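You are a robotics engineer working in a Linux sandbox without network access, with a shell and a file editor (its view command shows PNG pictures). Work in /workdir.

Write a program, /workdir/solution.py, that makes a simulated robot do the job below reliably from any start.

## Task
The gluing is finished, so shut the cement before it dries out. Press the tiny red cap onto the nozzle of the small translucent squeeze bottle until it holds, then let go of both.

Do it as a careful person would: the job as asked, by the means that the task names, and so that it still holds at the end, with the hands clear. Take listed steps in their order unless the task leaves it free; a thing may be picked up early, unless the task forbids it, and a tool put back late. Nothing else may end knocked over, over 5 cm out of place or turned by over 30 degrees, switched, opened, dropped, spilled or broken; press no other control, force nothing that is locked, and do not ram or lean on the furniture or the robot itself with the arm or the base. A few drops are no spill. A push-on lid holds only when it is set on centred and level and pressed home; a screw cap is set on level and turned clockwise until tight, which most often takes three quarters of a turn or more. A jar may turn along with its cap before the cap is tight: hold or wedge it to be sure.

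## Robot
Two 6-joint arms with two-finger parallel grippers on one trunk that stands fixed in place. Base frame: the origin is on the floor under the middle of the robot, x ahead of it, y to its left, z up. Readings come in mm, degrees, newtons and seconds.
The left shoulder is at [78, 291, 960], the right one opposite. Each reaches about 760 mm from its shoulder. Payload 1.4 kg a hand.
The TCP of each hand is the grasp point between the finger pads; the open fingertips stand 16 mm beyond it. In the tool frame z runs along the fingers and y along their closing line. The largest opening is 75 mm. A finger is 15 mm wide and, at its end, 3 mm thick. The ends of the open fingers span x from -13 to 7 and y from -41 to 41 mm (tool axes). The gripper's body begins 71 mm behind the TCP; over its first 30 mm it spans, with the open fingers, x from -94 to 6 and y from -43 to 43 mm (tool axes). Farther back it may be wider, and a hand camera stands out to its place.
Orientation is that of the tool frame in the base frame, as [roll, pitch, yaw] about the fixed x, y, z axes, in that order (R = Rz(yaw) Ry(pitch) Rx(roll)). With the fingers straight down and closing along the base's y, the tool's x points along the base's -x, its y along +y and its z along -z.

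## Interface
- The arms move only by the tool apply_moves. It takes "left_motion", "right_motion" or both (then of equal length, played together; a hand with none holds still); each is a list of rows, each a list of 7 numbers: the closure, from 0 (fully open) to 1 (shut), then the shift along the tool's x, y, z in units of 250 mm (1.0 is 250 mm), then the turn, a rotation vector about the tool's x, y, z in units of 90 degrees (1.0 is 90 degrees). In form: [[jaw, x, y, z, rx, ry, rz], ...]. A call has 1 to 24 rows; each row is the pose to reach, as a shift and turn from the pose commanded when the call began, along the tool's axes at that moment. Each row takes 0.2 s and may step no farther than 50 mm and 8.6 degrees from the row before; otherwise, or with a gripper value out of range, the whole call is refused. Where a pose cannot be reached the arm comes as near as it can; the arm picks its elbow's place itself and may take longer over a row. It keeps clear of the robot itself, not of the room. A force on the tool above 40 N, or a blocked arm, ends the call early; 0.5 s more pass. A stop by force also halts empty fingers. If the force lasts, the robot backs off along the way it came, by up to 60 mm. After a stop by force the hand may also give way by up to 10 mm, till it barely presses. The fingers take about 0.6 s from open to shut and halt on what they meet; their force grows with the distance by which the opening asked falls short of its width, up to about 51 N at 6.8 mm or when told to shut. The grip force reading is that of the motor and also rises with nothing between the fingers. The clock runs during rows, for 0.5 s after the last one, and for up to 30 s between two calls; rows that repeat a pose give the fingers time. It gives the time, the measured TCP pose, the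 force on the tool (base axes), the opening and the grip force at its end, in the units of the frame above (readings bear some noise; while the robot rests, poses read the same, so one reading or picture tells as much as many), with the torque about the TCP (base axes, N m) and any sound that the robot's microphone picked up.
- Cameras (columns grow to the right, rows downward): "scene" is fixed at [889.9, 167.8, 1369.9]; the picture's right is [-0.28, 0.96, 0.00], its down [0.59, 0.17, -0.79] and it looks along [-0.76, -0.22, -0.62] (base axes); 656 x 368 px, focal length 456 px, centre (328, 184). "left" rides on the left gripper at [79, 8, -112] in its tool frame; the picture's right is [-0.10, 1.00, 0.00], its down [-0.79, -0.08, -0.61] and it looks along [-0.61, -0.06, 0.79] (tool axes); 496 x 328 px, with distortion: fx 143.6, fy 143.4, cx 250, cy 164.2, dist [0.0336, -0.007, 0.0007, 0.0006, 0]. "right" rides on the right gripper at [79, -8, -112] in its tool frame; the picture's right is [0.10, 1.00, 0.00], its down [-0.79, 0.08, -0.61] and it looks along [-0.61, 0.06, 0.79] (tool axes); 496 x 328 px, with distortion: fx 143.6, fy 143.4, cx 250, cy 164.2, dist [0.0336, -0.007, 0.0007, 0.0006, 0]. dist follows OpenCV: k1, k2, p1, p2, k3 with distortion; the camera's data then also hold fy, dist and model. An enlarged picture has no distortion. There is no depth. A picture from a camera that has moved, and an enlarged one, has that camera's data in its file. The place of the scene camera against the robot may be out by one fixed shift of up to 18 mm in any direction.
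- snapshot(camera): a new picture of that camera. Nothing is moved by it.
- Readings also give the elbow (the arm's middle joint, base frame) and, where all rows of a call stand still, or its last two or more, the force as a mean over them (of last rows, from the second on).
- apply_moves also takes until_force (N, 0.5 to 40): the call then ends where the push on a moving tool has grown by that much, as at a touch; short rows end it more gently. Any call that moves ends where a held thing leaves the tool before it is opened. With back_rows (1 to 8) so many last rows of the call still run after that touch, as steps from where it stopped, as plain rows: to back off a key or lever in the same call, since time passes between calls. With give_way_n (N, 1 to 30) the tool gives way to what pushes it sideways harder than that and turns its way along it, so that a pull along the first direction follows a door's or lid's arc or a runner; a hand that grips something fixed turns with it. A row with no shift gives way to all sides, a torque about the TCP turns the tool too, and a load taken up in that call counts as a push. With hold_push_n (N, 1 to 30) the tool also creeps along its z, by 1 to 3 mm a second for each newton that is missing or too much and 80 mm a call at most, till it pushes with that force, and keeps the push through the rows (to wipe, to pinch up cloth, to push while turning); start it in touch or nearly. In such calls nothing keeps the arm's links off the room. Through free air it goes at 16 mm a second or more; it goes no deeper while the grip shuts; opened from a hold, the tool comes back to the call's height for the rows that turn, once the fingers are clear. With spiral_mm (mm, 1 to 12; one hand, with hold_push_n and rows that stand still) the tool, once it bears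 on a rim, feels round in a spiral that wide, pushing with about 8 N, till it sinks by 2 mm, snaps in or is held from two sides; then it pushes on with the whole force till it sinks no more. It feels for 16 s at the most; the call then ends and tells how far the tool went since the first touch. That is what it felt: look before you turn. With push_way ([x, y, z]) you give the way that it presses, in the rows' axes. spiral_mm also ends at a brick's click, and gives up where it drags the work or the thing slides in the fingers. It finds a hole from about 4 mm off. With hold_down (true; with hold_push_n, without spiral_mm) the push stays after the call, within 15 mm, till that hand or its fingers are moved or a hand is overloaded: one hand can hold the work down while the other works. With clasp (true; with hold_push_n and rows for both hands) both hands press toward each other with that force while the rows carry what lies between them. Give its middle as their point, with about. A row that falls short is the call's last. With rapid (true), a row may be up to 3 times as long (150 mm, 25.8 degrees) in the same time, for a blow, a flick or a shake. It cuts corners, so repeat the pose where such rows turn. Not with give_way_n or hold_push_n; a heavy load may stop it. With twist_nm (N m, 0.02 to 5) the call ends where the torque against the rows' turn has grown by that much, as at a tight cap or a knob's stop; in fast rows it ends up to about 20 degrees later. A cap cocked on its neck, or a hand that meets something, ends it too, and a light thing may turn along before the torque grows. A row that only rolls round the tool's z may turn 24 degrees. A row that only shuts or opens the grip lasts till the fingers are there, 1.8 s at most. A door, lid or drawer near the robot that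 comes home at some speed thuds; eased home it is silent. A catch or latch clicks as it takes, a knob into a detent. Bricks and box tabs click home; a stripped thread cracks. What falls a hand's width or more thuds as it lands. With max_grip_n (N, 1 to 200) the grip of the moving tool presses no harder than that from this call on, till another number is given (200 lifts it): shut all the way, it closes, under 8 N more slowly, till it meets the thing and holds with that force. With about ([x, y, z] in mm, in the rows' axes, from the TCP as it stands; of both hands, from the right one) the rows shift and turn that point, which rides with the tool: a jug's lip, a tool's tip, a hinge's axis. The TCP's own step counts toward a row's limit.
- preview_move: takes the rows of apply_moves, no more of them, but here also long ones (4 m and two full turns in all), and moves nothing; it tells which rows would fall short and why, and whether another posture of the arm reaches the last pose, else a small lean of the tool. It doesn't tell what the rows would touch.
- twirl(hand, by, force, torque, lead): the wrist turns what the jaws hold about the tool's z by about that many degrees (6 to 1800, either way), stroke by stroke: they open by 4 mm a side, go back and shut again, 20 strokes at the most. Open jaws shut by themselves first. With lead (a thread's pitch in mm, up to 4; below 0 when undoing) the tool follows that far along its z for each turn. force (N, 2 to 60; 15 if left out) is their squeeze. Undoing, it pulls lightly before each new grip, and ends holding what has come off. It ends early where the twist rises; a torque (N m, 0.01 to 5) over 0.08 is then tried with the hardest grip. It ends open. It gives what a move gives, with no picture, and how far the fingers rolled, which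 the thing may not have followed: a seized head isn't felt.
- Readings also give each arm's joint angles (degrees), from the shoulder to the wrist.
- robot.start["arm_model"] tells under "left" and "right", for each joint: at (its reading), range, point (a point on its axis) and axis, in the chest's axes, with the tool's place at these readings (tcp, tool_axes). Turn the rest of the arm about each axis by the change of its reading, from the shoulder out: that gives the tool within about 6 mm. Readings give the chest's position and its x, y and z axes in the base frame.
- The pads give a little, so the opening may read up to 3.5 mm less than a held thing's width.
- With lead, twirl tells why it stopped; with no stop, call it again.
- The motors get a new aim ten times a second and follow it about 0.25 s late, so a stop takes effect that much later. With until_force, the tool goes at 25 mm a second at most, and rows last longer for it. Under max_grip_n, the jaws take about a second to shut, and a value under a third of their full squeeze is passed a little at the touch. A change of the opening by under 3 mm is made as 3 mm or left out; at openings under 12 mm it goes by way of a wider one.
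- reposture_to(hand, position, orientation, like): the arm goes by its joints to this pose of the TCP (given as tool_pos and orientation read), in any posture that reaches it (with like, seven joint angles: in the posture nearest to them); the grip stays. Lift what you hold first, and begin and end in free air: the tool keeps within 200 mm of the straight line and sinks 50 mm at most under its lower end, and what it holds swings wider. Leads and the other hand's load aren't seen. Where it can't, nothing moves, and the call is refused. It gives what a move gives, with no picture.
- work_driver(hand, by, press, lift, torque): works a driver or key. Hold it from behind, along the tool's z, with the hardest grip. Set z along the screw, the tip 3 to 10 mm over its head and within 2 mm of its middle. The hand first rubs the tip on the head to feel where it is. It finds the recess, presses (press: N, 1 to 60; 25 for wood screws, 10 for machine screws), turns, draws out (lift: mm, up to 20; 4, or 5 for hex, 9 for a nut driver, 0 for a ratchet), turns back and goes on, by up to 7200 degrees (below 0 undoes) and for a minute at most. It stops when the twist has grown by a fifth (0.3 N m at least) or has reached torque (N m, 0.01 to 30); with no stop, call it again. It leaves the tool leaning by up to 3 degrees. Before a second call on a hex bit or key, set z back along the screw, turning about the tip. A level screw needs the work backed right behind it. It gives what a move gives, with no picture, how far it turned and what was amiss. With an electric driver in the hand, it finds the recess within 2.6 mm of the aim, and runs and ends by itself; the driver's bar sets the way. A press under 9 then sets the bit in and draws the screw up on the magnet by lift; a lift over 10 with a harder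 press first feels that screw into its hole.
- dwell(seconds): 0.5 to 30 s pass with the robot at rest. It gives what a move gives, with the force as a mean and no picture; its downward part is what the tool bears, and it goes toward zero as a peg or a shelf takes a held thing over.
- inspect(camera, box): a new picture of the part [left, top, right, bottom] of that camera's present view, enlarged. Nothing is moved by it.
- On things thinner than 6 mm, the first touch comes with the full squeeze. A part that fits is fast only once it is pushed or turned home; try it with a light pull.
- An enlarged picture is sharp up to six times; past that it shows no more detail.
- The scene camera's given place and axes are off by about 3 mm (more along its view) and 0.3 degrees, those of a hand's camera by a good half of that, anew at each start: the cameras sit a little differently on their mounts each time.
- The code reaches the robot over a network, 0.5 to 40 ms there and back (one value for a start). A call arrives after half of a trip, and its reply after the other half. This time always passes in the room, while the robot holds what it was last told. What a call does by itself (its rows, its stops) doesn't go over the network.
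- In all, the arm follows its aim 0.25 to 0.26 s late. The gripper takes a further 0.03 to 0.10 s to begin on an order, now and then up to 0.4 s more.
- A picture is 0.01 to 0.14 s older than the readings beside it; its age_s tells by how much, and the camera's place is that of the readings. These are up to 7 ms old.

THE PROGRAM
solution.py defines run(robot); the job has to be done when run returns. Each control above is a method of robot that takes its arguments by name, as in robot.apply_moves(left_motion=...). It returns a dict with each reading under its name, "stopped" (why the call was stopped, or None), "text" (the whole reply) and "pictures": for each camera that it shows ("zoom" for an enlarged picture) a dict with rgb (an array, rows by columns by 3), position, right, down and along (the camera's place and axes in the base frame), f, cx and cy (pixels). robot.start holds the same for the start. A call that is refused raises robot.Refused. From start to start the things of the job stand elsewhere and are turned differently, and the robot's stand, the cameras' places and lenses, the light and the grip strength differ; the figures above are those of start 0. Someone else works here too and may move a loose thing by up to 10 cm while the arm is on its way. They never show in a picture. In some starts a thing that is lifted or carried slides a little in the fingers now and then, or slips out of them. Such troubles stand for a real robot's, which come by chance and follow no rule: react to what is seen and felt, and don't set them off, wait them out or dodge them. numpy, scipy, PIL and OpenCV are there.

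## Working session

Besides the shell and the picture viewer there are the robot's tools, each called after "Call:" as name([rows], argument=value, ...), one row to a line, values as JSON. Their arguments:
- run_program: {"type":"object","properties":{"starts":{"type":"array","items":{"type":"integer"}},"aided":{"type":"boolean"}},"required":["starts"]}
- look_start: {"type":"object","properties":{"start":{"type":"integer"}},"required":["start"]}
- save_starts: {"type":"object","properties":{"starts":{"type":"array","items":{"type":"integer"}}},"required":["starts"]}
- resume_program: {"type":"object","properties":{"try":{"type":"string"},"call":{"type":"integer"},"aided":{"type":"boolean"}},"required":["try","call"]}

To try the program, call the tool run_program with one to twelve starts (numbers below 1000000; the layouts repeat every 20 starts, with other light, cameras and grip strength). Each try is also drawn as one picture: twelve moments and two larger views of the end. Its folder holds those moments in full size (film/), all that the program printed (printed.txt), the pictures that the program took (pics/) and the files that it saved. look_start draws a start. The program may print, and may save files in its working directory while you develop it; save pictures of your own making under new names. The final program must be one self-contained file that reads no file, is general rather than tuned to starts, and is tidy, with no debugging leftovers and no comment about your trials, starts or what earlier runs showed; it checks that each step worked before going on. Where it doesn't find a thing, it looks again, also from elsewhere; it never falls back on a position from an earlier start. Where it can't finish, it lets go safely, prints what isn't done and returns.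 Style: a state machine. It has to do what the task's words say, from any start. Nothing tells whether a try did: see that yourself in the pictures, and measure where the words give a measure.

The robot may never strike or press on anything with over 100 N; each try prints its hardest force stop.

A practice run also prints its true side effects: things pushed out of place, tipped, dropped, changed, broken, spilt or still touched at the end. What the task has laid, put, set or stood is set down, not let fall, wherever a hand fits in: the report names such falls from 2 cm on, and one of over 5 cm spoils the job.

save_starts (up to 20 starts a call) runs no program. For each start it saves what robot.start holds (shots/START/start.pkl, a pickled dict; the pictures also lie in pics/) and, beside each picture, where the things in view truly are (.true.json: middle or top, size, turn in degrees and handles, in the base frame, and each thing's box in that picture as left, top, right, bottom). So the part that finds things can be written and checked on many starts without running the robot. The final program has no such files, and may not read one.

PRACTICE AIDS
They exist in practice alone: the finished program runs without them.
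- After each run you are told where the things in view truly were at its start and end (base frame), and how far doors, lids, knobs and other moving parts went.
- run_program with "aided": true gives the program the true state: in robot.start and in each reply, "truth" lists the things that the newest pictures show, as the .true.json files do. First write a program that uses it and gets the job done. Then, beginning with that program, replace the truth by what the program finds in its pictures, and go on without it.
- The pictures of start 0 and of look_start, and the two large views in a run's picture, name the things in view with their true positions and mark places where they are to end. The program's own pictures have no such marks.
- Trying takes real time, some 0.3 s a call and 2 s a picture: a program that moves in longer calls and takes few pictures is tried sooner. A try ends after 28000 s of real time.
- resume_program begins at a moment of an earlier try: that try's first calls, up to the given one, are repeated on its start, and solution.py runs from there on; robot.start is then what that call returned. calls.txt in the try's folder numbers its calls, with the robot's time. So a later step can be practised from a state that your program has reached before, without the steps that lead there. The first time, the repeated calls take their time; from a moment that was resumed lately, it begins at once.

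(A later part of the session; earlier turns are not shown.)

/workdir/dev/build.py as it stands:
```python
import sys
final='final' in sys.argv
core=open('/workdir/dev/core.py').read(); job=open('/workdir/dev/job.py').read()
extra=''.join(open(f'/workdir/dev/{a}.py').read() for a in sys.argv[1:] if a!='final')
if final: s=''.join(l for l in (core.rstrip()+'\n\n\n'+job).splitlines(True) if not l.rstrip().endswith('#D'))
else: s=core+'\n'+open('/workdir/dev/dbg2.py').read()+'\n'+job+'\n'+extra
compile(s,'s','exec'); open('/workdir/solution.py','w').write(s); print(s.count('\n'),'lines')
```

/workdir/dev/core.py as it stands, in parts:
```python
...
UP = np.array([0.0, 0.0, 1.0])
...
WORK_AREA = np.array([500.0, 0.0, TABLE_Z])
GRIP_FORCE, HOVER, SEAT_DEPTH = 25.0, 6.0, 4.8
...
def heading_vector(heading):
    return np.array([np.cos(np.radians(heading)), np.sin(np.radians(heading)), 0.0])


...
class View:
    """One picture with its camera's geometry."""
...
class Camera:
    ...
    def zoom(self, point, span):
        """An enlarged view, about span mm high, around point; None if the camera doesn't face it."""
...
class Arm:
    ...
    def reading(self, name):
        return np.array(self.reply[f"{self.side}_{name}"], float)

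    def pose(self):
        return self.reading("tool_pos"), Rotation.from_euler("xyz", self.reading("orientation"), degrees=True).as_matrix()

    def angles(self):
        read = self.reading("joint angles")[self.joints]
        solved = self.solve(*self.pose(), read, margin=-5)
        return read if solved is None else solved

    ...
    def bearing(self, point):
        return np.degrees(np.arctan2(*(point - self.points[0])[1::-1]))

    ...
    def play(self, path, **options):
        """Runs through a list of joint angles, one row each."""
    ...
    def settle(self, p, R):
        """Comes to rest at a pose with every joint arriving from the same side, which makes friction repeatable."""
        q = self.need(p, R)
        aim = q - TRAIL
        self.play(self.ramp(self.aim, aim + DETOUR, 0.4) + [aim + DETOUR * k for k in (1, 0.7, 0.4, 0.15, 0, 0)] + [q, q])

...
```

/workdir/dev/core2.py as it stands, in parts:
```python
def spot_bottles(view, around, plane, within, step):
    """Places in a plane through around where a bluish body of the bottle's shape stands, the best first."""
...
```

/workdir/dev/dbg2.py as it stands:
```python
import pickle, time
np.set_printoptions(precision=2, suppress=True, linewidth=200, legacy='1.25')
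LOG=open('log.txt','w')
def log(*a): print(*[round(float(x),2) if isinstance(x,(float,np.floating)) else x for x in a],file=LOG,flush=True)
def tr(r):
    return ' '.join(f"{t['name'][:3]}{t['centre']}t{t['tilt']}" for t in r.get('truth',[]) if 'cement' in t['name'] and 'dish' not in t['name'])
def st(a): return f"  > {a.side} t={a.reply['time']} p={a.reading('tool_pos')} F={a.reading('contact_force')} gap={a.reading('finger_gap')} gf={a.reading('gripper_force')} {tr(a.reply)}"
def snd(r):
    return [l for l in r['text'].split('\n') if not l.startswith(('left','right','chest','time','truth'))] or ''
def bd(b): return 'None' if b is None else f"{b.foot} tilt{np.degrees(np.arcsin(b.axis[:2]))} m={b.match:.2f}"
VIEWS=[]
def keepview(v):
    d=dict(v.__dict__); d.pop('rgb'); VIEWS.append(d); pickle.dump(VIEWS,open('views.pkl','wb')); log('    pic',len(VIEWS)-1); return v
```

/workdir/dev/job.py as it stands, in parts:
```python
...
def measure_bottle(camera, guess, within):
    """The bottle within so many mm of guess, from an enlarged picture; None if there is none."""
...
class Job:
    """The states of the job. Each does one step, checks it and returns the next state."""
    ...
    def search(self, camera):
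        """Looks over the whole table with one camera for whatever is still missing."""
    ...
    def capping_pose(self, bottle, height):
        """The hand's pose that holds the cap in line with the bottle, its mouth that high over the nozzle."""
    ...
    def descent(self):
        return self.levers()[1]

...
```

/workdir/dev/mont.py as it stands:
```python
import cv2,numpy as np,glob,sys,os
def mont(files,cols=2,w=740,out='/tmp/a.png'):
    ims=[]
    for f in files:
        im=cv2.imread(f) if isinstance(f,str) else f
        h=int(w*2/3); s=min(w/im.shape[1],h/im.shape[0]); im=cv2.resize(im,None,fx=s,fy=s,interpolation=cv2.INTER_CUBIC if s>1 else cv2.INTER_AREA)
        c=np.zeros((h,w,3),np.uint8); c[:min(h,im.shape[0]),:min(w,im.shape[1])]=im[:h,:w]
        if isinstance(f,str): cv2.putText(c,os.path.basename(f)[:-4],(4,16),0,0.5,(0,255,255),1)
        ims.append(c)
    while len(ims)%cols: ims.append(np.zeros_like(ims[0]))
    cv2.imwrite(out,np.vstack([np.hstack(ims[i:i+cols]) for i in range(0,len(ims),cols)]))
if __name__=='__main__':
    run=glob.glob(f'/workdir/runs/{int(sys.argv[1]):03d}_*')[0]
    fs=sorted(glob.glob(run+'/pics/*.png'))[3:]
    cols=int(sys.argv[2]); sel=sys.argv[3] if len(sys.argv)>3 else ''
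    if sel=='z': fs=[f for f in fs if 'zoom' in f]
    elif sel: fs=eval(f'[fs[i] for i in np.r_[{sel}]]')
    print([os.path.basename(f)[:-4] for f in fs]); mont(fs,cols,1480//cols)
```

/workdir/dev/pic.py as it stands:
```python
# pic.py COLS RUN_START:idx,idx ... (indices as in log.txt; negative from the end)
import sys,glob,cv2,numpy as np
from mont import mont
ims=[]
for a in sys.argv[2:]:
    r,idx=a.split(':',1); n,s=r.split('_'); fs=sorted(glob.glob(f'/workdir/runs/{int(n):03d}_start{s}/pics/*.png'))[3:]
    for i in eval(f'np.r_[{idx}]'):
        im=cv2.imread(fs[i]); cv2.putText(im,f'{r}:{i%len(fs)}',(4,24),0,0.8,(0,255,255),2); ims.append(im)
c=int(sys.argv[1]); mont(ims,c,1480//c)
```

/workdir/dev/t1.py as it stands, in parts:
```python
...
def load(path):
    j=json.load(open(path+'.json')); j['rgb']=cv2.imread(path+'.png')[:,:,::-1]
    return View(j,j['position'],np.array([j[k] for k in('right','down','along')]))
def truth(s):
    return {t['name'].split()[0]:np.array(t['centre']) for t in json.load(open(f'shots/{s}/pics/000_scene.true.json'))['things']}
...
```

```bash
cd /workdir; for s in 5 13; do grep "^RES\|^Q" runs/019_start$s/log.txt | sed 's/  */ /g; s/,//g'; echo; done
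```

```text
Q [35.52 34.78 83.89 26.32 89.99 -0. ]
RES 0 lever 9.01 step mm 0.36 
RES [0.0 0.9 0.9 0.9 1.4 1.4 1.8 2.2 2.4 2.3 2.9 3.4 3.4 3.4 3.5 4.3 4.4 5.0 5.4 5.4 5.2 4.9 4.4 4.3 4.3 4.0 4.0 4.0 4.1 3.3 3.3 2.7 2.7 2.3 2.0 1.5 1.5 0.8 -0.7 -0.8 -1.6 -1.9] 
RES other 2.5
RES 1 lever 8.75 step mm 0.87 
RES [-0.1 0.1 0.8 0.8 1.6 2.0 1.8 2.3 2.2 6.3 6.4 6.3 8.0 8.0 8.4 9.1 8.9 9.8 9.8 9.7 9.8 9.9 9.0 8.7 8.9 8.8 8.9 8.9 9.0 8.9 8.5 8.6 8.5 8.5 8.6 8.2 8.2 7.3 7.6 7.8 6.2 5.4] 
RES other 2.0
RES 2 lever 7.84 step mm 0.78 
RES [0.8 6.4 6.6 6.6 6.7 6.7 6.8 8.7 8.8 8.9 12.2 12.1 12.1 12.6 12.5 14.7 16.6 17.6 17.8 17.7 16.0 15.2 15.3 15.1 14.8 14.8 13.7 13.3 10.6 10.8 9.3 6.0 4.1 4.2 4.8 4.7 3.0 2.5 2.5 2.5 2.2 0.5] 
RES other 1.7
RES 3 lever 4.26 step mm 0.51 
RES [0.1 -0.0 -0.0 0.7 0.6 0.7 3.0 3.2 3.1 3.4 5.7 5.6 5.6 5.7 9.3 9.3 9.4 9.3 9.4 9.4 9.4 9.4 7.8 7.8 7.1 5.9 5.9 6.5 6.4 5.1 4.1 3.9 4.9 3.8 2.2 2.3 2.3 -0.7 -0.6 -0.7 -0.5 -2.4] 
RES other 3.2
RES 4 lever 2.9 step mm 0.29 
RES [0.0 0.0 0.2 0.4 0.2 0.8 1.5 1.9 2.0 1.9 1.9 3.0 3.0 3.1 3.7 3.2 4.0 4.7 4.3 4.1 4.4 4.4 3.9 4.4 4.1 3.6 3.7 3.1 3.1 3.1 3.1 2.7 1.9 1.3 1.0 0.4 0.4 -0.6 0.2 -0.2 -0.3 -0.7] 
RES other 2.5

Q [35.5 34.81 83.84 26.36 90. 0.01]
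RES 0 lever 9.01 step mm 0.36 
RES [-0.1 -0.1 -0.1 0.6 0.7 1.5 1.2 1.6 1.4 1.5 1.7 1.8 1.8 3.3 3.2 4.3 4.3 4.3 4.4 4.3 3.9 4.2 3.7 3.8 3.8 3.8 3.7 3.7 2.6 2.5 2.0 1.5 1.5 0.5 0.2 0.2 -0.5 -0.4 -1.2 -1.3 -1.7 -1.8] 
RES other 3.9
RES 1 lever 8.75 step mm 0.87 
RES [0.1 0.2 0.2 0.2 0.9 2.9 3.1 5.3 5.2 5.3 5.5 6.8 6.8 8.2 8.0 8.2 9.3 10.1 10.6 10.5 10.6 10.5 11.0 10.2 10.0 9.8 9.8 9.8 10.3 9.3 9.4 9.4 9.4 9.3 9.2 9.2 8.7 8.6 8.6 8.4 5.4 5.2] 
RES other 1.3
RES 2 lever 7.84 step mm 0.78 
RES [0.1 0.0 0.0 0.3 0.4 1.9 3.6 3.9 6.6 9.1 8.9 9.0 10.2 11.7 13.3 13.5 13.5 14.5 13.4 13.7 13.7 13.6 13.6 11.8 11.7 9.4 9.5 8.5 7.6 7.1 7.1 4.5 3.9 3.9 1.7 1.8 0.5 0.4 0.4 -1.9 -2.9 -3.0] 
RES other 1.2
RES 3 lever 4.26 step mm 0.51 
RES [0.1 0.9 3.9 3.8 3.8 3.8 4.0 4.3 5.9 5.7 8.5 8.4 8.4 8.4 8.4 10.0 10.1 10.1 10.0 10.1 10.1 9.7 7.9 6.4 6.2 6.2 4.2 4.5 4.4 4.3 4.2 4.2 3.1 3.1 1.8 1.8 1.7 1.8 1.6 -0.3 -0.3 -0.3] 
RES other 2.1
RES 4 lever 2.9 step mm 0.29 
RES [0.2 -1.3 0.0 0.0 0.9 0.9 0.9 1.4 2.2 2.5 2.4 2.8 2.6 3.2 3.4 4.0 4.1 4.2 4.1 4.1 3.4 3.4 3.4 3.4 3.9 3.8 3.2 2.9 2.9 2.7 2.2 2.5 2.5 1.5 1.7 1.1 1.1 1.1 1.0 0.8 0.5 0.1] 
RES other 1.3
```

```bash
cd /workdir; grep "> right" runs/019_start13/log.txt | sed -n 2,44p | sed 's/  */ /g; s/ gap.*//; s/> right//' | paste - - ; tail -5 runs/019_start13/calls.txt | cut -c1-400
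```

```text
  t=7.0 p=[481.1 1.6 891. ] F=[1.6 1.8 0.2]	  t=7.8 p=[481.1 1.5 891. ] F=[1.3 1.4 0.1]
  t=8.5 p=[481.1 1.5 891. ] F=[ 1.4 1.3 -0.3]	  t=9.2 p=[481.1 1.5 891. ] F=[1.4 0.8 0.3]
  t=10.1 p=[480.7 2. 891.2] F=[ 4.8 3.6 -0.3]	  t=10.8 p=[480.6 2.1 890.9] F=[ 0.7 -0.3 -0.5]
  t=11.5 p=[479.9 2.6 891. ] F=[ 0.5 -0.8 -0.4]	  t=12.2 p=[480.2 2.4 891.1] F=[2.3 0.7 0.3]
  t=13.0 p=[479.4 2.4 890.5] F=[3.9 2.8 0.4]	  t=13.7 p=[479.5 2.2 890.4] F=[2.4 0.7 1. ]
  t=14.4 p=[479.4 2.2 890.4] F=[3.4 1.5 0.8]	  t=15.2 p=[479.3 2.4 890.4] F=[3.5 1.1 1.3]
  t=15.9 p=[479.2 2.4 890.3] F=[2.7 2.2 0. ]	  t=16.6 p=[478.9 2.3 889.8] F=[4. 2.6 1.2]
  t=17.4 p=[477.5 3.1 888.9] F=[3.2 1.9 0.9]	  t=18.1 p=[477.6 3. 888.8] F=[2.3 0.8 0.8]
  t=18.9 p=[477. 3.9 889. ] F=[2.7 0.7 0.4]	  t=19.6 p=[477. 3.9 888.9] F=[2.7 0.7 1.2]
  t=20.3 p=[477. 3.9 888.9] F=[1.8 1.9 0.7]	  t=21.1 p=[476.4 3.7 888.3] F=[3.6 1.8 0.5]
  t=21.8 p=[476.5 3.6 888.2] F=[2.1 1.9 0.2]	  t=22.5 p=[476.7 3.3 888.1] F=[-1.9 -1.9 -0.6]
  t=23.2 p=[476.6 3.5 888.2] F=[1.5 0.3 0. ]	  t=24.0 p=[476.9 3.2 888.2] F=[-0.8 -0.8 0. ]
  t=24.7 p=[477. 3.4 888.1] F=[ 0.2 -0.5 -0.7]	  t=25.4 p=[477. 3.4 888.2] F=[ 0. -0.1 -0.5]
  t=26.2 p=[477. 3.4 888.2] F=[-0.3 -0.5 -0.8]	  t=26.9 p=[477.1 3.3 888.1] F=[-0.8 0.3 0.1]
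  t=27.6 p=[477.1 3.3 888.2] F=[-0.1 -0.4 0.6]	  t=28.4 p=[477.6 2.3 888.4] F=[-1.5 -1.5 -0.9]
  t=29.1 p=[477.7 2.2 888.5] F=[ 0.4 0.8 -0.2]	  t=29.9 p=[478. 1.9 888.5] F=[-1.5 -1.7 0.1]
  t=30.6 p=[478.3 1.5 888.5] F=[ 2.4 1.7 -0.2]	  t=31.3 p=[478.3 1.5 888.4] F=[2.1 2.4 0.4]
  t=32.0 p=[478.8 0.6 888.4] F=[-1. 0.2 -0.6]	  t=32.8 p=[478.9 0.3 889.5] F=[-2.8 -2.1 -2. ]
  t=33.5 p=[479. 0.3 889.5] F=[-4.1 -1.9 -1.1]	  t=34.2 p=[479.4 -0.2 889.5] F=[-2.6 -1.8 -0.6]
  t=35.0 p=[479.6 -0. 889.4] F=[-3. -1.5 -1. ]	  t=35.7 p=[480. -0.7 889.4] F=[-2.1 0.1 -0.6]
  t=36.4 p=[480.1 -0.7 889.4] F=[-3.5 -1.2 -0.8]	  t=37.2 p=[480.9 -0.6 889.7] F=[0. 1.1 1. ]
  t=37.9 p=[481. -0.7 889.6] F=[-0.4 1. 0. ]	
213 168.2 s apply_moves
214 169.0 s apply_moves
215 169.7 s apply_moves
216 170.4 s apply_moves
217 171.2 s apply_moves
```

```bash
cd /workdir; cat > dev/x3.py <<'EOF'
def run(robot):
    job=Job(robot); state=job.survey
    while state and state!=job.align: state=state()
    if state is None: return
    self=job; arm=self.worker; rng=np.random.default_rng(1)
    height=14; p,R=self.capping_pose(self.seen,height); arm.settle(p,R)
    self.seen=measure_bottle(arm.camera,self.seen,15) or self.seen
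    offset=self.offset(height); way=self.descent(); H=4.0
    p=p+(way/way[2]*(H+1)-UP-offset)
    for i in range(14):
        arm.settle(p+np.r_[rng.normal(0,.5,2),0],R)
        offset=self.offset(H); error=offset+(offset[2]+1)*way/-way[2]+UP
        self.height=offset[2]
        if offset[2]>1:
            def mouth(): 
                a,b=arm.pose(); return a+b@self.held.foot
            start,rest=mouth(),arm.aim
            travel=1.2+(self.height+SEAT_DEPTH)/-self.descent()[2]+arm.angles()[1]-rest[1]
            arm.play([rest+np.eye(6)[1]*step for step in np.linspace(0.3,travel,10)]+[rest+np.eye(6)[1]*travel]*2)
            d=mouth()-start
            self.watcher.camera.zoom(self.watched.top,45)
            b=heading_vector(arm.bearing(p)); M=np.array([b,np.cross(UP,b),UP])
            log('RES h',offset[2],'err',(M@error)[:2],'|%.1f|'%np.linalg.norm(error),'end',M@(offset+d),'side',(M@(d-way*d[2]/way[2]))[:2],'F',arm.reading('contact_force'),'ok' if (offset+d)[2]<-2 else 'MISS',len(VIEWS)-1)
            arm.play([rest+np.eye(6)[1]*step for step in np.linspace(travel,-2.5,10)])
        p=p+0.3*(way/way[2]*(H+1)-UP-offset)
EOF
python3 dev/build.py x3
```

```text
926 lines
```

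Call:
run_program(starts=[5,13,2,6], aided=true)

```text
start 5: the program ran to its end; ended at 144 s after 117 calls; force stops 0; side effects: glue cap is still touched; picture: runs/020_start5/film.png
truly, at the start (base frame, mm): squeeze bottle of plastic cement middle [368.0, 53.0, 791.0], turned -22.0 degrees; square yellow-rimmed tray middle [469.0, 275.0, 760.0], turned -42.0 degrees
truly, at the end (base frame, mm): squeeze bottle of plastic cement middle [370.0, 54.0, 791.0], turned -22.0 degrees; red cap of the cement bottle middle [371.0, 57.0, 854.0], turned -16.0 degrees; square yellow-rimmed tray middle [469.0, 275.0, 760.0], turned -42.0 degrees; plain-headed moulding middle [688.0, 20.0, 754.0], turned -20.0 degrees; cone peg middle [697.0, -52.0, 752.0], turned -25.0 degrees; cone peg middle [694.0, -77.0, 752.0], turned -165.0 degrees; mobile phone middle [612.0, 429.0, 754.0], turned 23.0 degrees; cone peg middle [706.0, -41.0, 752.0], turned 55.0 degrees; cone peg middle [707.0, -68.0, 752.0], turned -155.0 degrees; cone peg middle [712.0, -83.0, 752.0], turned 15.0 degrees; cone peg middle [722.0, -63.0, 752.0], turned 35.0 degrees; cone peg middle [734.0, -55.0, 752.0], turned 155.0 degrees; cone peg middle [716.0, -100.0, 752.0], turned 115.0 degrees; cone peg middle [726.0, -79.0, 752.0], turned 70.0 degrees; cone peg middle [739.0, -90.0, 752.0], turned -95.0 degrees; sponge middle [339.0, 622.0, 769.0]

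start 13: the program ran to its end; ended at 142 s after 117 calls; force stops 0; side effects: glue cap is still touched; picture: runs/020_start13/film.png
truly, at the start (base frame, mm): squeeze bottle of plastic cement middle [513.0, -103.0, 791.0], turned -153.0 degrees; square yellow-rimmed tray middle [469.0, 275.0, 760.0], turned -42.0 degrees; red cap of the cement bottle middle [573.0, -120.0, 756.0], turned -45.0 degrees
truly, at the end (base frame, mm): squeeze bottle of plastic cement middle [512.0, -104.0, 791.0], turned -154.0 degrees; red cap of the cement bottle middle [517.0, -102.0, 857.0], turned -57.0 degrees; plain-headed moulding middle [688.0, 19.0, 754.0], turned -20.0 degrees; square yellow-rimmed tray middle [469.0, 275.0, 760.0], turned -42.0 degrees; clear cement dish middle [762.0, -5.0, 753.0], turned -45.0 degrees; black-headed moulding middle [838.0, -176.0, 754.0], turned 155.0 degrees; black-headed moulding middle [840.0, -197.0, 754.0], turned -165.0 degrees; black-headed moulding middle [851.0, -216.0, 754.0], turned -115.0 degrees; black-headed moulding middle [867.0, -211.0, 754.0], turned 155.0 degrees; mobile phone middle [612.0, 429.0, 754.0], turned 23.0 degrees; black-headed moulding middle [926.0, -212.0, 754.0], turned 125.0 degrees

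start 2: the program crashed; ended at 125 s after 105 calls; force stops 0; side effects: glue cap is still touched; picture: runs/020_start2/film.png
truly, at the start (base frame, mm): squeeze bottle of plastic cement middle [475.0, 2.0, 791.0], turned -86.0 degrees; square yellow-rimmed tray middle [469.0, 346.0, 760.0], turned -42.0 degrees
truly, at the end (base frame, mm): squeeze bottle of plastic cement middle [475.0, 1.0, 791.0], turned -86.0 degrees; red cap of the cement bottle middle [475.0, 1.0, 844.0], turned -38.0 degrees; square yellow-rimmed tray middle [469.0, 346.0, 760.0], turned -42.0 degrees; plain-headed moulding middle [688.0, 90.0, 754.0], turned -20.0 degrees; clear cement dish middle [762.0, 66.0, 753.0], turned -45.0 degrees; plate moulding middle [762.0, 220.0, 752.0], turned 15.0 degrees; mobile phone middle [612.0, 499.0, 754.0], turned 23.0 degrees; black-headed moulding middle [851.0, -145.0, 754.0], turned -115.0 degrees
truly, parts that move: thumb key of the lighter slides from 0 (shut) to 5 (open) mm: -0 at the start, -0 to -0 on the way, -0 at the end
Traceback (most recent call last):
  File "solution.py", line 913, in run
    offset=self.offset(H); error=offset+(offset[2]+1)*way/-way[2]+UP
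                                         ~~~~~~^^^
TypeError: 'NoneType' object is not subscriptable

start 6: the program ran to its end; ended at 140 s after 113 calls; force stops 0; side effects: glue cap is still touched; picture: runs/020_start6/film.png
truly, at the start (base frame, mm): squeeze bottle of plastic cement middle [414.0, -19.0, 791.0], turned -83.0 degrees; red cap of the cement bottle middle [537.0, -85.0, 756.0], turned -45.0 degrees; square yellow-rimmed tray middle [433.0, 310.0, 760.0], turned -42.0 degrees
truly, at the end (base frame, mm): squeeze bottle of plastic cement middle [413.0, -19.0, 791.0], turned -83.0 degrees; red cap of the cement bottle middle [415.0, -18.0, 855.0], turned -34.0 degrees; square yellow-rimmed tray middle [433.0, 310.0, 760.0], turned -42.0 degrees; clear cement dish middle [726.0, 30.0, 753.0], turned -45.0 degrees; mobile phone middle [577.0, 464.0, 754.0], turned 23.0 degrees; sheet of paper with paint spots middle [745.0, 327.0, 1060.0], its own corners [[670.0, 326.0, 1060.0], [753.0, 254.0, 1060.0], [819.0, 329.0, 1060.0], [736.0, 401.0, 1060.0]], 100% lying open; black-headed moulding middle [809.0, -121.0, 754.0], turned 105.0 degrees; black-headed moulding middle [805.0, -161.0, 754.0], turned -165.0 degrees; gas lighter middle [862.0, 78.0, 755.0], turned 157.0 degrees; lid middle [658.0, 523.0, 866.0], turned -35.0 degrees; juice box middle [658.0, 523.0, 809.0], turned -35.0 degrees; black-headed moulding middle [816.0, -180.0, 754.0], turned -115.0 degrees
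```

```bash
cd /workdir; for s in 5 13 2 6; do grep "^RES" runs/020_start$s/log.txt | sed 's/  */ /g; s/,//g'; echo; done
```

```text
RES h 3.66 err [-0.22 -1.45] |1.5| end [ 0.05 -0.32 -4.51] side [1.09 1.14] F [-3.3 -4. 1.6] ok 20
RES h 4.61 err [-0.17 0.22] |0.3| end [-0.27 0.87 -4.37] side [0.69 0.66] F [-2.3 -2.3 0.6] ok 23
RES h 3.92 err [ 1.13 -0.03] |1.1| end [ 1.54 0.25 -4.57] side [1.25 0.28] F [-3.2 -2.3 1.4] ok 26
RES h 4.21 err [ 0.75 -0.55] |0.9| end [-0.13 -0.71 -4.67] side [-0.02 -0.15] F [-2. -1. 2.2] ok 29
RES h 4.22 err [ 1.6 -0.32] |1.6| end [ 0.48 0.32 -4.87] side [-0.21 0.64] F [-2.8 -4.1 1.8] ok 32
RES h 4.03 err [ 0.46 -0.36] |0.6| end [ 0.19 0.37 -4.55] side [0.56 0.73] F [-2.8 -3. 1.4] ok 35
RES h 3.46 err [-1.88 1.26] |2.3| end [ 2.07 1.21 -0.44] side [ 3.82 -0.04] F [-1.5 -3.4 3.4] MISS 38
RES h 7.8 err [ 0.5 -0.95] |1.1| end [ 1.88 -0.35 -1.58] side [1.51 0.6 ] F [-2.6 -2.4 2.8] MISS 41
RES h 6.94 err [ 0.28 -0.28] |0.4| end [ 2.51 -0.58 -1.22] side [ 2.29 -0.29] F [-3. -2. 4.] MISS 44
RES h 6.25 err [-0.74 1.59] |1.8| end [ 3.18 2.1 -0.58] side [3.82 0.5 ] F [-1.9 -2.6 3.7] MISS 47
RES h 5.9 err [-0.56 2.27] |2.3| end [ 3.17 1.59 -0.2 ] side [ 3.55 -0.69] F [-4. -4. 4.3] MISS 50
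RES h 4.61 err [ 1.4 -5.55] |5.7| end [ 2.98 -4.74 -1.33] side [1.65 0.81] F [-3.5 -3.6 4. ] MISS 53
RES h 2.24 err [-2.18 -1.68] |2.8| end [ 1.48 -1.58 -0.32] side [3.5 0.1] F [-1.6 -1.7 3.4] MISS 56
RES h 5.59 err [0.65 2.18] |2.3| end [ 3.4 2.39 -0.32] side [2.58 0.2 ] F [-2.1 -2.1 4.7] MISS 59

RES h 3.7 err [ 1.57 -0.66] |1.7| end [ 1.72 -0.39 -3.94] side [0.86 0.25] F [-4.5 -1.2 2.4] ok 20
RES h 3.74 err [ 0.15 -0.33] |0.4| end [ 0.6 -0.8 -4.38] side [ 1.28 -0.49] F [-4.5 -0.8 1.9] ok 23
RES h 5.14 err [0.63 0.34] |0.7| end [ 1.07 0.27 -3.8 ] side [ 1.12 -0.09] F [-0.2 0.1 1.9] ok 26
RES h 2.11 err [ 1.78 -0.56] |1.9| end [ 1.73 -0.4 -4.21] side [0.74 0.14] F [-4.4 -1.9 0.7] ok 29
RES h 3.18 err [ 0.15 -0.54] |0.6| end [ 0.98 -0.46 -4.45] side [1.68 0.05] F [-2.5 -1.8 1.9] ok 32
RES h 3.95 err [ 0.28 -0.67] |0.7| end [ 1.16 -0.35 -3.89] side [1.58 0.29] F [-2.2 0.4 2.7] ok 35
RES h 6.01 err [-1.24 -0.23] |1.3| end [-0.5 0.66 -3.72] side [1.4 0.88] F [-5.6 -1.5 1.9] ok 38
RES h 5.56 err [ 0.43 -0.08] |0.4| end [ 3.03 0.07 -0.75] side [2.53 0.15] F [-4.6 -1.7 3.3] MISS 41
RES h 3.15 err [ 1.58 -0.64] |1.7| end [ 1.29 -1.18 -4.28] side [ 0.5 -0.56] F [-4. -1.2 1.6] ok 44
RES h 4.98 err [-4.1 3.32] |5.3| end [-1.92 2.71 -2.93] side [ 2.65 -0.62] F [-2.7 -1.3 2.5] ok 47
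RES h 4.76 err [-0.51 -0.37] |0.6| end [ 1.12 -1.56 0.04] side [ 1.38 -1.18] F [-8.6 -1.9 3.4] MISS 50
RES h 1.31 err [0.79 2.72] |2.8| end [ 0.89 2.03 -1.49] side [ 0.22 -0.7 ] F [-4.9 -1.3 3.1] MISS 53
RES h 2.39 err [ 1.75 -2.14] |2.8| end [ 1.59 -2.68 -4.64] side [ 0.73 -0.55] F [-3.4 -0.2 2.3] ok 56
RES h 2.33 err [ 1.92 -1.39] |2.4| end [ 1.45 -0.99 -4.1 ] side [0.29 0.38] F [-3.2 -1.2 0.9] ok 59

RES h 4.73 err [-0.02 0.54] |0.5| end [ 2.71 1.01 -0.78] side [2.67 0.46] F [-3.2 -2. 2.6] MISS 19
RES h 4.24 err [-0.12 0.16] |0.2| end [-0.17 0.66 -4.33] side [0.72 0.5 ] F [-2.2 -1.9 2.1] ok 22
RES h 2.72 err [ 0.8 -0.58] |1.0| end [ 2.78 -0.16 -1.19] side [2.02 0.42] F [-4. -1.6 3. ] MISS 25
RES h 7.57 err [0.1 1.12] |1.1| end [ 0.03 1.34 -3.93] side [0.61 0.23] F [-4.6 -3. 2.6] ok 28
RES h 1.3 err [ 1.36 -2.01] |2.4| end [ 0.46 -1.62 -5.75] side [0.2 0.39] F [-3. -2.3 1.8] ok 31
RES h 3.79 err [-0.6 0.99] |1.2| end [-0.46 1.03 -3.97] side [0.83 0.04] F [-2.7 -1.7 1.8] ok 34
RES h 3.43 err [ 0.17 -0.07] |0.2| end [ 0.04 0.23 -4.63] side [0.71 0.3 ] F [-3.3 -2.5 1.7] ok 37
RES h 4.19 err [ 0.59 -0.51] |0.8| end [ 0.19 0.76 -4.87] side [0.5 1.27] F [-3.9 -3.6 2.2] ok 40
RES h 6.32 err [0.24 0.21] |0.3| end [ 0.01 0.95 -4.03] side [0.48 0.74] F [-2.1 -1.2 2.1] ok 43
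RES h 2.07 err [-1.59 -0.37] |1.6| end [-1.22 -0.62 -4.47] side [ 1.17 -0.25] F [-2.9 -2.4 2.5] ok 46
RES h 2.25 err [ 1.15 -0.45] |1.2| end [ 0.87 -0.58 -5.2 ] side [ 0.69 -0.13] F [-4. -1.6 0.7] ok 49
RES h 4.75 err [ 2.42 -0.93] |2.6| end [ 3.21 -0.31 -1.19] side [0.84 0.62] F [-4.4 -2.8 2.1] MISS 52

RES h 4.45 err [-0.84 -0.46] |1.0| end [ 0.03 0.08 -4.4 ] side [1.7 0.55] F [-1.9 -1.6 2.1] ok 18
RES h 4.51 err [-0.82 -1.31] |1.5| end [-0.08 -0.75 -4.54] side [1.6 0.57] F [-2.7 -1.7 2.5] ok 21
RES h 3.21 err [ 0.18 -0.68] |0.7| end [ 0.12 -0.58 -4.43] side [0.77 0.11] F [-1.5 -2.6 1.8] ok 24
RES h 4.43 err [-0.77 0.41] |0.9| end [ 0.34 0.31 -4.31] side [ 1.91 -0.09] F [-0.6 -0.1 3.9] ok 27
RES h 3.65 err [ 0.15 -0.2 ] |0.2| end [ 0.43 0.32 -4.39] side [1.11 0.53] F [-1.2 -1.1 2.4] ok 30
RES h 4.35 err [-0.35 -0.1 ] |0.4| end [-0.01 -0.07 -4.51] side [1.19 0.04] F [-2.5 -2.7 2. ] ok 33
RES h 4.1 err [-0.22 0.09] |0.2| end [ 0.47 0.55 -4.65] side [1.58 0.47] F [-1.5 -1.4 3.3] ok 36
RES h 4.89 err [ 3.14 -0.32] |3.2| end [ 3.79 -0.3 -3.36] side [1.22 0.03] F [-2.2 -1.5 2.2] ok 39
RES h 4.88 err [ 2.53 -0.16] |2.5| end [ 3.8 -0.5 -2.85] side [ 1.71 -0.33] F [-2.8 -2.2 3.3] ok 42
RES h 5.68 err [ 2.07 -0.09] |2.1| end [ 3.49 0.05 -2.95] side [1.89 0.14] F [-1.5 -0.8 3.2] ok 45
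RES h 4.57 err [2.06 2.76] |3.4| end [ 4.31 3.13 -3.16] side [2.78 0.38] F [-3.1 -2.7 2.3] ok 48
RES h 5.34 err [ 2.11 -0.98] |2.3| end [ 3.78 -1.07 -2.49] side [ 2.04 -0.09] F [-3.1 -2.5 3.7] ok 51
RES h 4.68 err [-0.18 2.41] |2.4| end [5.87 2.68 2.02] side [5.32 0.26] F [-2.7 -1. 4.6] MISS 54
RES h 5.1 err [-0.58 2.15] |2.2| end [6.5 2.82 3.44] side [6. 0.66] F [-2.1 -1.5 3.9] MISS 57
```

```bash
cd /workdir; python3 dev/pic.py 6 20_5:34:46 20_6:35:41,52:58; for s in 5 6; do grep "^hold\|^RES\|offset" runs/020_start$s/log.txt | sed 's/  */ /g; s/,//g' | sed -n '28,48p' | cut -c1-150; echo; done
```

```text
 offset left 0.16 [ 1.13 -0.24 2.87] [374.46 48.11 854.53] tilt[-5.18 3.24] m=0.57 [1.63 4.16]
RES h 4.03 err [ 0.46 -0.36] |0.6| end [ 0.19 0.37 -4.55] side [0.56 0.73] F [-2.8 -3. 1.4] ok 35
hold [ 6.12 -0.01 17.01] [ 0.06 -0. -0.13] 0.56 [363.15 58.61 842.09] tilt[-0.24 -3.46] m=0.64
 offset right 0.11 [ 0.23 -0.55 -0.97] [363.15 58.61 842.09] tilt[-0.24 -3.46] m=0.64 [1.32 2.28]
 offset left 0.0 [ 1.16 -1.2 2.43] [374.52 44.14 852.69] tilt[-5.27 2.96] m=0.73 [-0.77 3.18]
RES h 3.46 err [-1.88 1.26] |2.3| end [ 2.07 1.21 -0.44] side [ 3.82 -0.04] F [-1.5 -3.4 3.4] MISS 38
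hold [ 6.11 -0.02 17.11] [-0.01 -0.01 0.1 ] 0.35 [366.03 60.17 843.74] tilt[-0.93 -3.73] m=0.69
 offset right 0.29 [-0.39 0.25 -0.07] [366.03 60.17 843.74] tilt[-0.93 -3.73] m=0.69 [-0.99 4.27]
 offset left -0.0 [-0.97 -0.22 -2.7 ] [375.04 47.36 855.53] tilt[-5.08 3.25] m=0.59 [ 2.68 11.11]
RES h 7.8 err [ 0.5 -0.95] |1.1| end [ 1.88 -0.35 -1.58] side [1.51 0.6 ] F [-2.6 -2.4 2.8] MISS 41
hold [ 6.1 -0.03 17.04] [-0. -0. -0.07] 0.12 [365.19 60.28 842.61] tilt[-0.92 -3.98] m=0.68
 offset right 0.12 [-0.52 0.13 -0.61] [365.19 60.28 842.61] tilt[-0.92 -3.98] m=0.68 [-0.31 3.61]
 offset left -0.0 [-1.06 0.04 -2.81] [374.43 47.51 854.21] tilt[-5.46 2.75] m=0.73 [2.28 9.84]
RES h 6.94 err [ 0.28 -0.28] |0.4| end [ 2.51 -0.58 -1.22] side [ 2.29 -0.29] F [-3. -2. 4.] MISS 44
hold [ 6.17 -0.01 16.96] [ 0.07 0.02 -0.08] 0.35 [364.48 59.43 841.32] tilt[-0.67 -3.4 ] m=0.65
 offset right 0.14 [ 1.02 -1.04 -0.78] [364.48 59.43 841.32] tilt[-0.67 -3.4 ] m=0.65 [1.64 2.04]
 offset left -0.01 [-1.22 0.17 -3.15] [374.13 46.42 852.83] tilt[-5.13 3.43] m=0.68 [1.21 8.96]
RES h 6.25 err [-0.74 1.59] |1.8| end [ 3.18 2.1 -0.58] side [3.82 0.5 ] F [-1.9 -2.6 3.7] MISS 47
hold [ 6.15 -0.04 17.01] [-0.02 -0.03 0.06] 0.61 [364.91 59.66 840.48] tilt[-1.09 -3.82] m=0.64
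 offset right 0.1 [ 1.81 -1.55 -0.66] [364.91 59.66 840.48] tilt[-1.09 -3.82] m=0.64 [2.33 1.35]
 offset left -0.0 [-1.47 0.97 -3.38] [373.84 47.46 852.52] tilt[-5.72 2.69] m=0.73 [1.37 8.85]

 offset left 0.2 [1.1 0.52 2.57] [416.11 -24.47 859.26] tilt[-3.95 6. ] m=0.73 [0.95 4.19]
RES h 4.35 err [-0.35 -0.1 ] |0.4| end [-0.01 -0.07 -4.51] side [1.19 0.04] F [-2.5 -2.7 2. ] ok 33
hold [ 7.69 -0. 16.63] [-0.04 0.01 0.06] 0.32 [415.15 -13.93 842.06] tilt[-3.75 -0.9 ] m=0.77
 offset right 0.24 [-0.63 0.51 -0.29] [415.15 -13.93 842.06] tilt[-3.75 -0.9 ] m=0.77 [-0.02 3.96]
 offset left 0.16 [1.15 0.41 2.78] [416.15 -24.51 859.2 ] tilt[-4.13 5.97] m=0.74 [0.97 3.92]
RES h 4.1 err [-0.22 0.09] |0.2| end [ 0.47 0.55 -4.65] side [1.58 0.47] F [-1.5 -1.4 3.3] ok 36
hold [ 7.66 -0.02 16.61] [-0.03 -0.01 -0.02] 0.23 [415.18 -14.08 841.88] tilt[-3.94 -0.55] m=0.73
 offset right 0.19 [-1.08 0.93 -0.37] [415.18 -14.08 841.88] tilt[-3.94 -0.55] m=0.73 [-0.76 3.84]
 offset left 0.02 [-0.99 -3.06 -0.39] [416.33 -24.22 859.42] tilt[-4.09 6.21] m=0.67 [4.67 6.86]
RES h 4.89 err [ 3.14 -0.32] |3.2| end [ 3.79 -0.3 -3.36] side [1.22 0.03] F [-2.2 -1.5 2.2] ok 39
hold [ 7.7 -0.02 16.69] [ 0.03 -0.01 0.08] 0.06 [414.32 -14.24 841.08] tilt[-3.73 -0.4 ] m=0.74
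 offset right 0.1 [-1.34 1.02 -0.79] [414.32 -14.24 841.08] tilt[-3.73 -0.4 ] m=0.74 [-0.49 3.24]
 offset left 0.02 [-1.21 -2.79 -1.16] [415.92 -24.92 858.77] tilt[-4.08 6.29] m=0.66 [4.05 7.1 ]
RES h 4.88 err [ 2.53 -0.16] |2.5| end [ 3.8 -0.5 -2.85] side [ 1.71 -0.33] F [-2.8 -2.2 3.3] ok 42
hold [ 7.66 -0.04 16.68] [-0.03 -0.01 -0.01] 0.28 [414.25 -14.45 841.82] tilt[-3.87 -0.92] m=0.76
 offset right 0.19 [-1.14 0.92 -0.55] [414.25 -14.45 841.82] tilt[-3.87 -0.92] m=0.76 [-0.39 3.57]
 offset left 0.02 [-1.24 -2.85 -1.21] [415.95 -25.7 859.6 ] tilt[-4.04 6.04] m=0.74 [3.79 8.11]
RES h 5.68 err [ 2.07 -0.09] |2.1| end [ 3.49 0.05 -2.95] side [1.89 0.14] F [-1.5 -0.8 3.2] ok 45
hold [ 7.66 -0.02 16.65] [-0.01 0.02 -0.03] 0.27 [413.2 -15.61 841.05] tilt[-4.18 -0.43] m=0.74
 offset right 0.11 [ 1.17 -0.94 0.58] [413.2 -15.61 841.05] tilt[-4.18 -0.43] m=0.74 [2.55 1.1 ]
 offset left 0.01 [-1.29 -3.02 -1.2 ] [415.46 -26.92 858.98] tilt[-4.26 6.2 ] m=0.73 [2.94 7.6 ]
```

View /tmp/a.png

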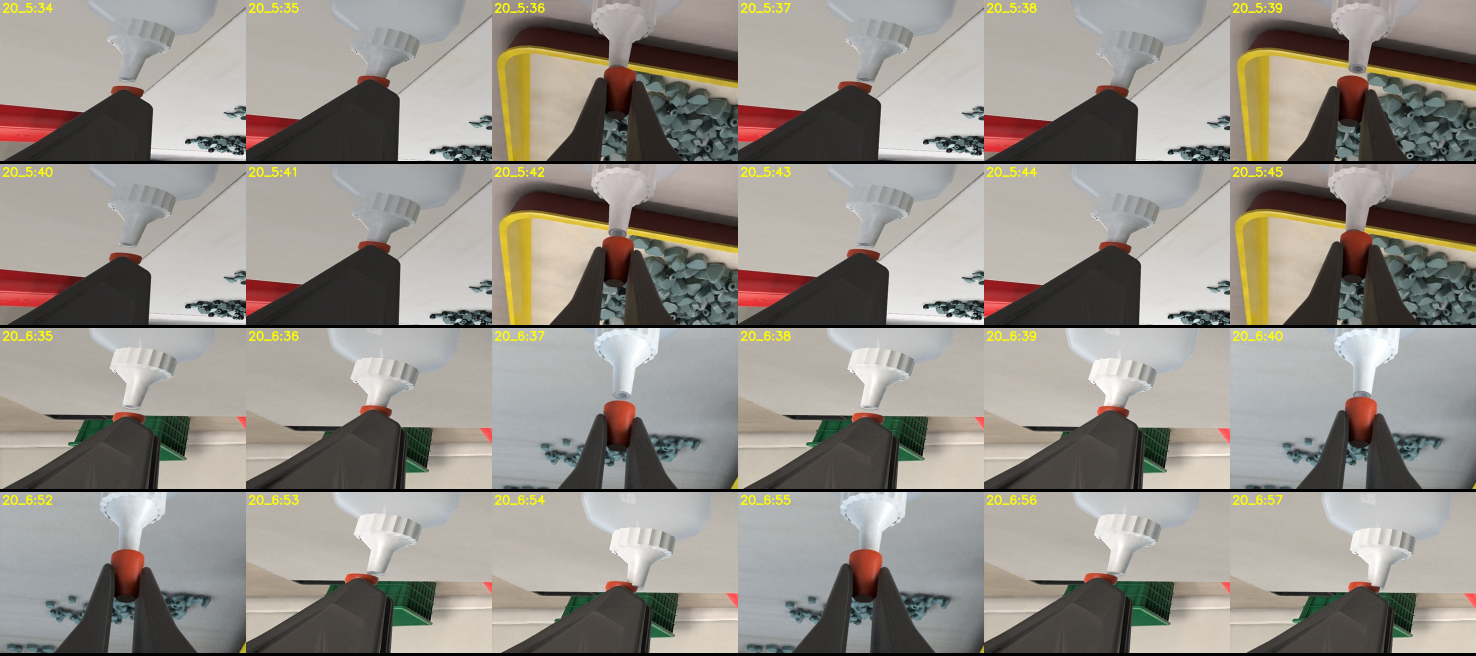

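```bash
cd /workdir
python3 dev/pic.py 4 17_4:-8:0 17_9:-4:0; cat dev/t1.py | head -40
```

```text
import sys,json,glob,time
exec(open('dev/core.py').read()); exec(open('dev/core2.py').read())
np.set_printoptions(precision=2,suppress=True,linewidth=160)
def load(path):
    j=json.load(open(path+'.json')); j['rgb']=cv2.imread(path+'.png')[:,:,::-1]
    return View(j,j['position'],np.array([j[k] for k in('right','down','along')]))
def truth(s):
    return {t['name'].split()[0]:np.array(t['centre']) for t in json.load(open(f'shots/{s}/pics/000_scene.true.json'))['things']}
def draw(v,bodies,pts=(),s=2,box=None):
    im=cv2.resize(v.rgb[...,::-1].astype(np.uint8),None,fx=s,fy=s,interpolation=cv2.INTER_CUBIC)
    for b in bodies:
        for p in b.outline(v,3)[3]: cv2.circle(im,tuple(int(x) for x in (p+.5)*s),1,(0,255,0),-1)
    for p in pts: cv2.drawMarker(im,tuple(int(x) for x in (np.array(p)+.5)*s),(255,0,255),0,9,1)
    return im
if __name__=='__main__':
  for s in range(20):
    v=load(f'shots/{s}/pics/000_scene'); t=time.time()
    c=spot_bottles(v,np.array([500,0,750.]),400,4)
    print(s,truth(s)['squeeze'][:2],[(f[:2].astype(int).tolist(),round(float(x),2)) for f,x in c[:4]],round(time.time()-t,2))
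```

View /tmp/a.png

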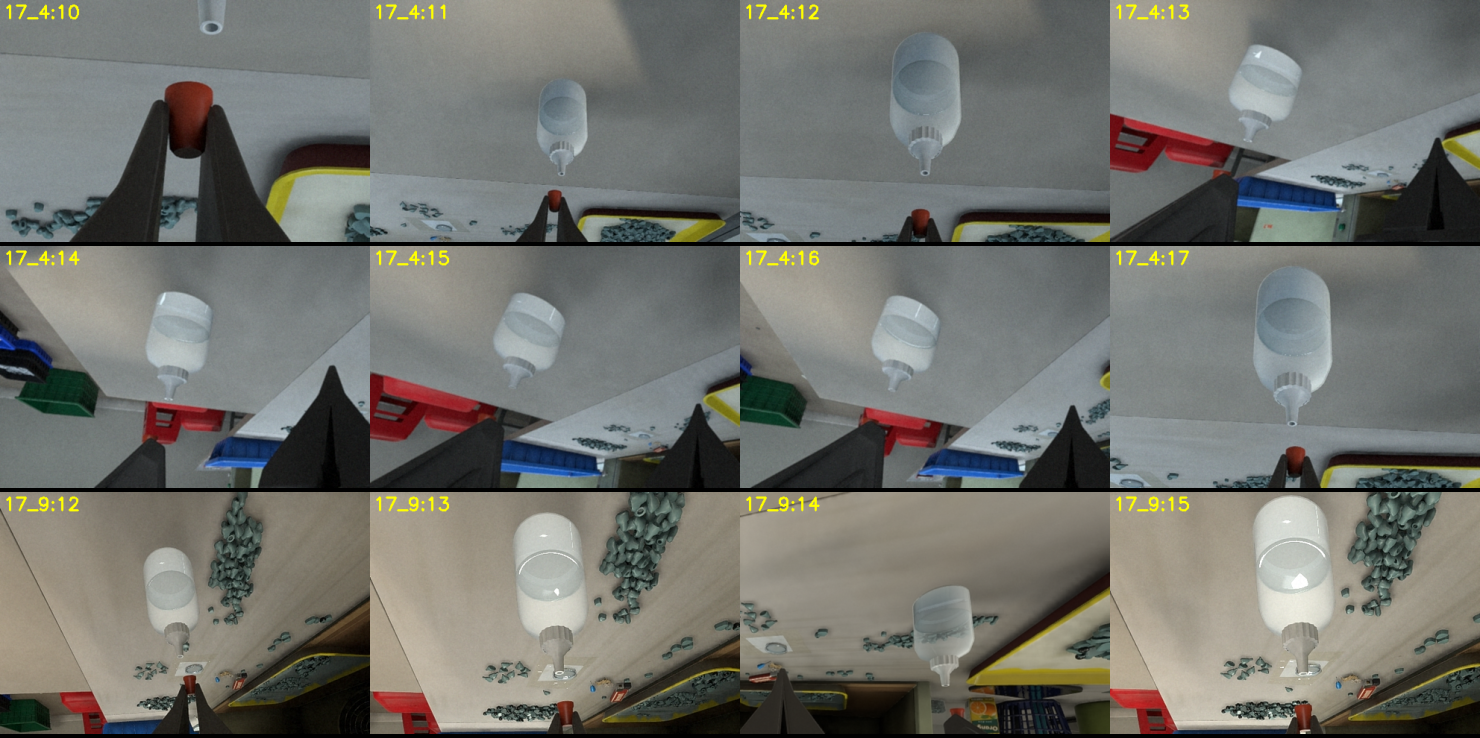

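Call:
save_starts(starts=[20,21,22,23,24,25,26,27,28,29,30,31,32,33,34,35,36,37,38,39])

```text
shots/20: start.pkl, pics/000_scene.true.json, pics/000_right.true.json, pics/000_left.true.json
shots/21: start.pkl, pics/000_scene.true.json, pics/000_right.true.json, pics/000_left.true.json
shots/22: start.pkl, pics/000_scene.true.json, pics/000_right.true.json, pics/000_left.true.json
shots/23: start.pkl, pics/000_scene.true.json, pics/000_right.true.json, pics/000_left.true.json
shots/24: start.pkl, pics/000_scene.true.json, pics/000_right.true.json, pics/000_left.true.json
shots/25: start.pkl, pics/000_scene.true.json, pics/000_right.true.json, pics/000_left.true.json
shots/26: start.pkl, pics/000_scene.true.json, pics/000_right.true.json, pics/000_left.true.json
shots/27: start.pkl, pics/000_scene.true.json, pics/000_right.true.json, pics/000_left.true.json
shots/28: start.pkl, pics/000_scene.true.json, pics/000_right.true.json, pics/000_left.true.json
shots/29: start.pkl, pics/000_scene.true.json, pics/000_right.true.json, pics/000_left.true.json
shots/30: start.pkl, pics/000_scene.true.json, pics/000_right.true.json, pics/000_left.true.json
shots/31: start.pkl, pics/000_scene.true.json, pics/000_right.true.json, pics/000_left.true.json
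shots/32: start.pkl, pics/000_scene.true.json, pics/000_right.true.json, pics/000_left.true.json
shots/33: start.pkl, pics/000_scene.true.json, pics/000_right.true.json, pics/000_left.true.json
shots/34: start.pkl, pics/000_scene.true.json, pics/000_right.true.json, pics/000_left.true.json
shots/35: start.pkl, pics/000_scene.true.json, pics/000_right.true.json, pics/000_left.true.json
shots/36: start.pkl, pics/000_scene.true.json, pics/000_right.true.json, pics/000_left.true.json
shots/37: start.pkl, pics/000_scene.true.json, pics/000_right.true.json, pics/000_left.true.json
shots/38: start.pkl, pics/000_scene.true.json, pics/000_right.true.json, pics/000_left.true.json
shots/39: start.pkl, pics/000_scene.true.json, pics/000_right.true.json, pics/000_left.true.json
```

Call:
save_starts(starts=[40,41,42,43,44,45,46,47,48,49,50,51,52,53,54,55,56,57,58,59])

```text
shots/40: start.pkl, pics/000_scene.true.json, pics/000_right.true.json, pics/000_left.true.json
shots/41: start.pkl, pics/000_scene.true.json, pics/000_right.true.json, pics/000_left.true.json
shots/42: start.pkl, pics/000_scene.true.json, pics/000_right.true.json, pics/000_left.true.json
shots/43: start.pkl, pics/000_scene.true.json, pics/000_right.true.json, pics/000_left.true.json
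shots/44: start.pkl, pics/000_scene.true.json, pics/000_right.true.json, pics/000_left.true.json
shots/45: start.pkl, pics/000_scene.true.json, pics/000_right.true.json, pics/000_left.true.json
shots/46: start.pkl, pics/000_scene.true.json, pics/000_right.true.json, pics/000_left.true.json
shots/47: start.pkl, pics/000_scene.true.json, pics/000_right.true.json, pics/000_left.true.json
shots/48: start.pkl, pics/000_scene.true.json, pics/000_right.true.json, pics/000_left.true.json
shots/49: start.pkl, pics/000_scene.true.json, pics/000_right.true.json, pics/000_left.true.json
shots/50: start.pkl, pics/000_scene.true.json, pics/000_right.true.json, pics/000_left.true.json
shots/51: start.pkl, pics/000_scene.true.json, pics/000_right.true.json, pics/000_left.true.json
shots/52: start.pkl, pics/000_scene.true.json, pics/000_right.true.json, pics/000_left.true.json
shots/53: start.pkl, pics/000_scene.true.json, pics/000_right.true.json, pics/000_left.true.json
shots/54: start.pkl, pics/000_scene.true.json, pics/000_right.true.json, pics/000_left.true.json
shots/55: start.pkl, pics/000_scene.true.json, pics/000_right.true.json, pics/000_left.true.json
shots/56: start.pkl, pics/000_scene.true.json, pics/000_right.true.json, pics/000_left.true.json
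shots/57: start.pkl, pics/000_scene.true.json, pics/000_right.true.json, pics/000_left.true.json
shots/58: start.pkl, pics/000_scene.true.json, pics/000_right.true.json, pics/000_left.true.json
shots/59: start.pkl, pics/000_scene.true.json, pics/000_right.true.json, pics/000_left.true.json
```

```bash
cd /workdir; sed -i "s/; exec(open('dev\/core2.py').read())//" dev/t1.py; cat > dev/ds.py <<'EOF'
# data set of hand-camera zooms that show the whole bottle, with the true foot
import pickle,re,glob,os
exec(open('dev/t1.py').read().split("if __name__")[0])
def views(run):
    V=pickle.load(open(run+'/views.pkl','rb')); fs=sorted(glob.glob(run+'/pics/*.png'))[3:]
    def get(i):
        v=View.__new__(View); v.__dict__.update(V[i]); v.rgb=cv2.imread(fs[i])[:,:,::-1].astype(np.float32); return v
    return get
def bottleset(pat):
    out=[]
    for run in sorted(glob.glob(pat)):
        if not os.path.exists(run+'/views.pkl'): continue
        get=views(run); L=open(run+'/log.txt').read().split('\n'); foot=None; pic=None; done=set()
        for l in L:
            m=re.search(r'squ\[(.*?)\]',l)
            if m: foot=np.array(eval(m.group(1)),float); foot[2]=750; break
        for l in L:
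            m=re.search(r'squ\[(.*?)\]',l)
            if m: foot=np.array(eval(m.group(1)),float); foot[2]=750
            if l.startswith('    pic'): pic=int(l.split()[1])
            if l.startswith('   bottle') and pic not in done and foot is not None:
                done.add(pic); out.append((f"{os.path.basename(run)[1:].replace('start','')}:{pic}",l.split()[1],get(pic),foot))
    return out
EOF
python3 - <<'EOF'
exec(open('dev/ds.py').read())
S=bottleset('runs/01[67]*')+bottleset('runs/020*'); print(len(S))
for s in range(60):
    v=load(f'shots/{s}/pics/000_scene'); c=spot_bottles(v,WORK_AREA,np.eye(3)[:2],350,4); t=truth(s)['squeeze'][:2]
    d=[np.linalg.norm(f[:2]-t) for f,x in c]; k=[i for i,x in enumerate(d) if x<30]
    if not k or k[0]>0 or c[0][1]<.6: print(s,k,[round(float(x),2) for f,x in c[:4]])
EOF
```

```text
98
```

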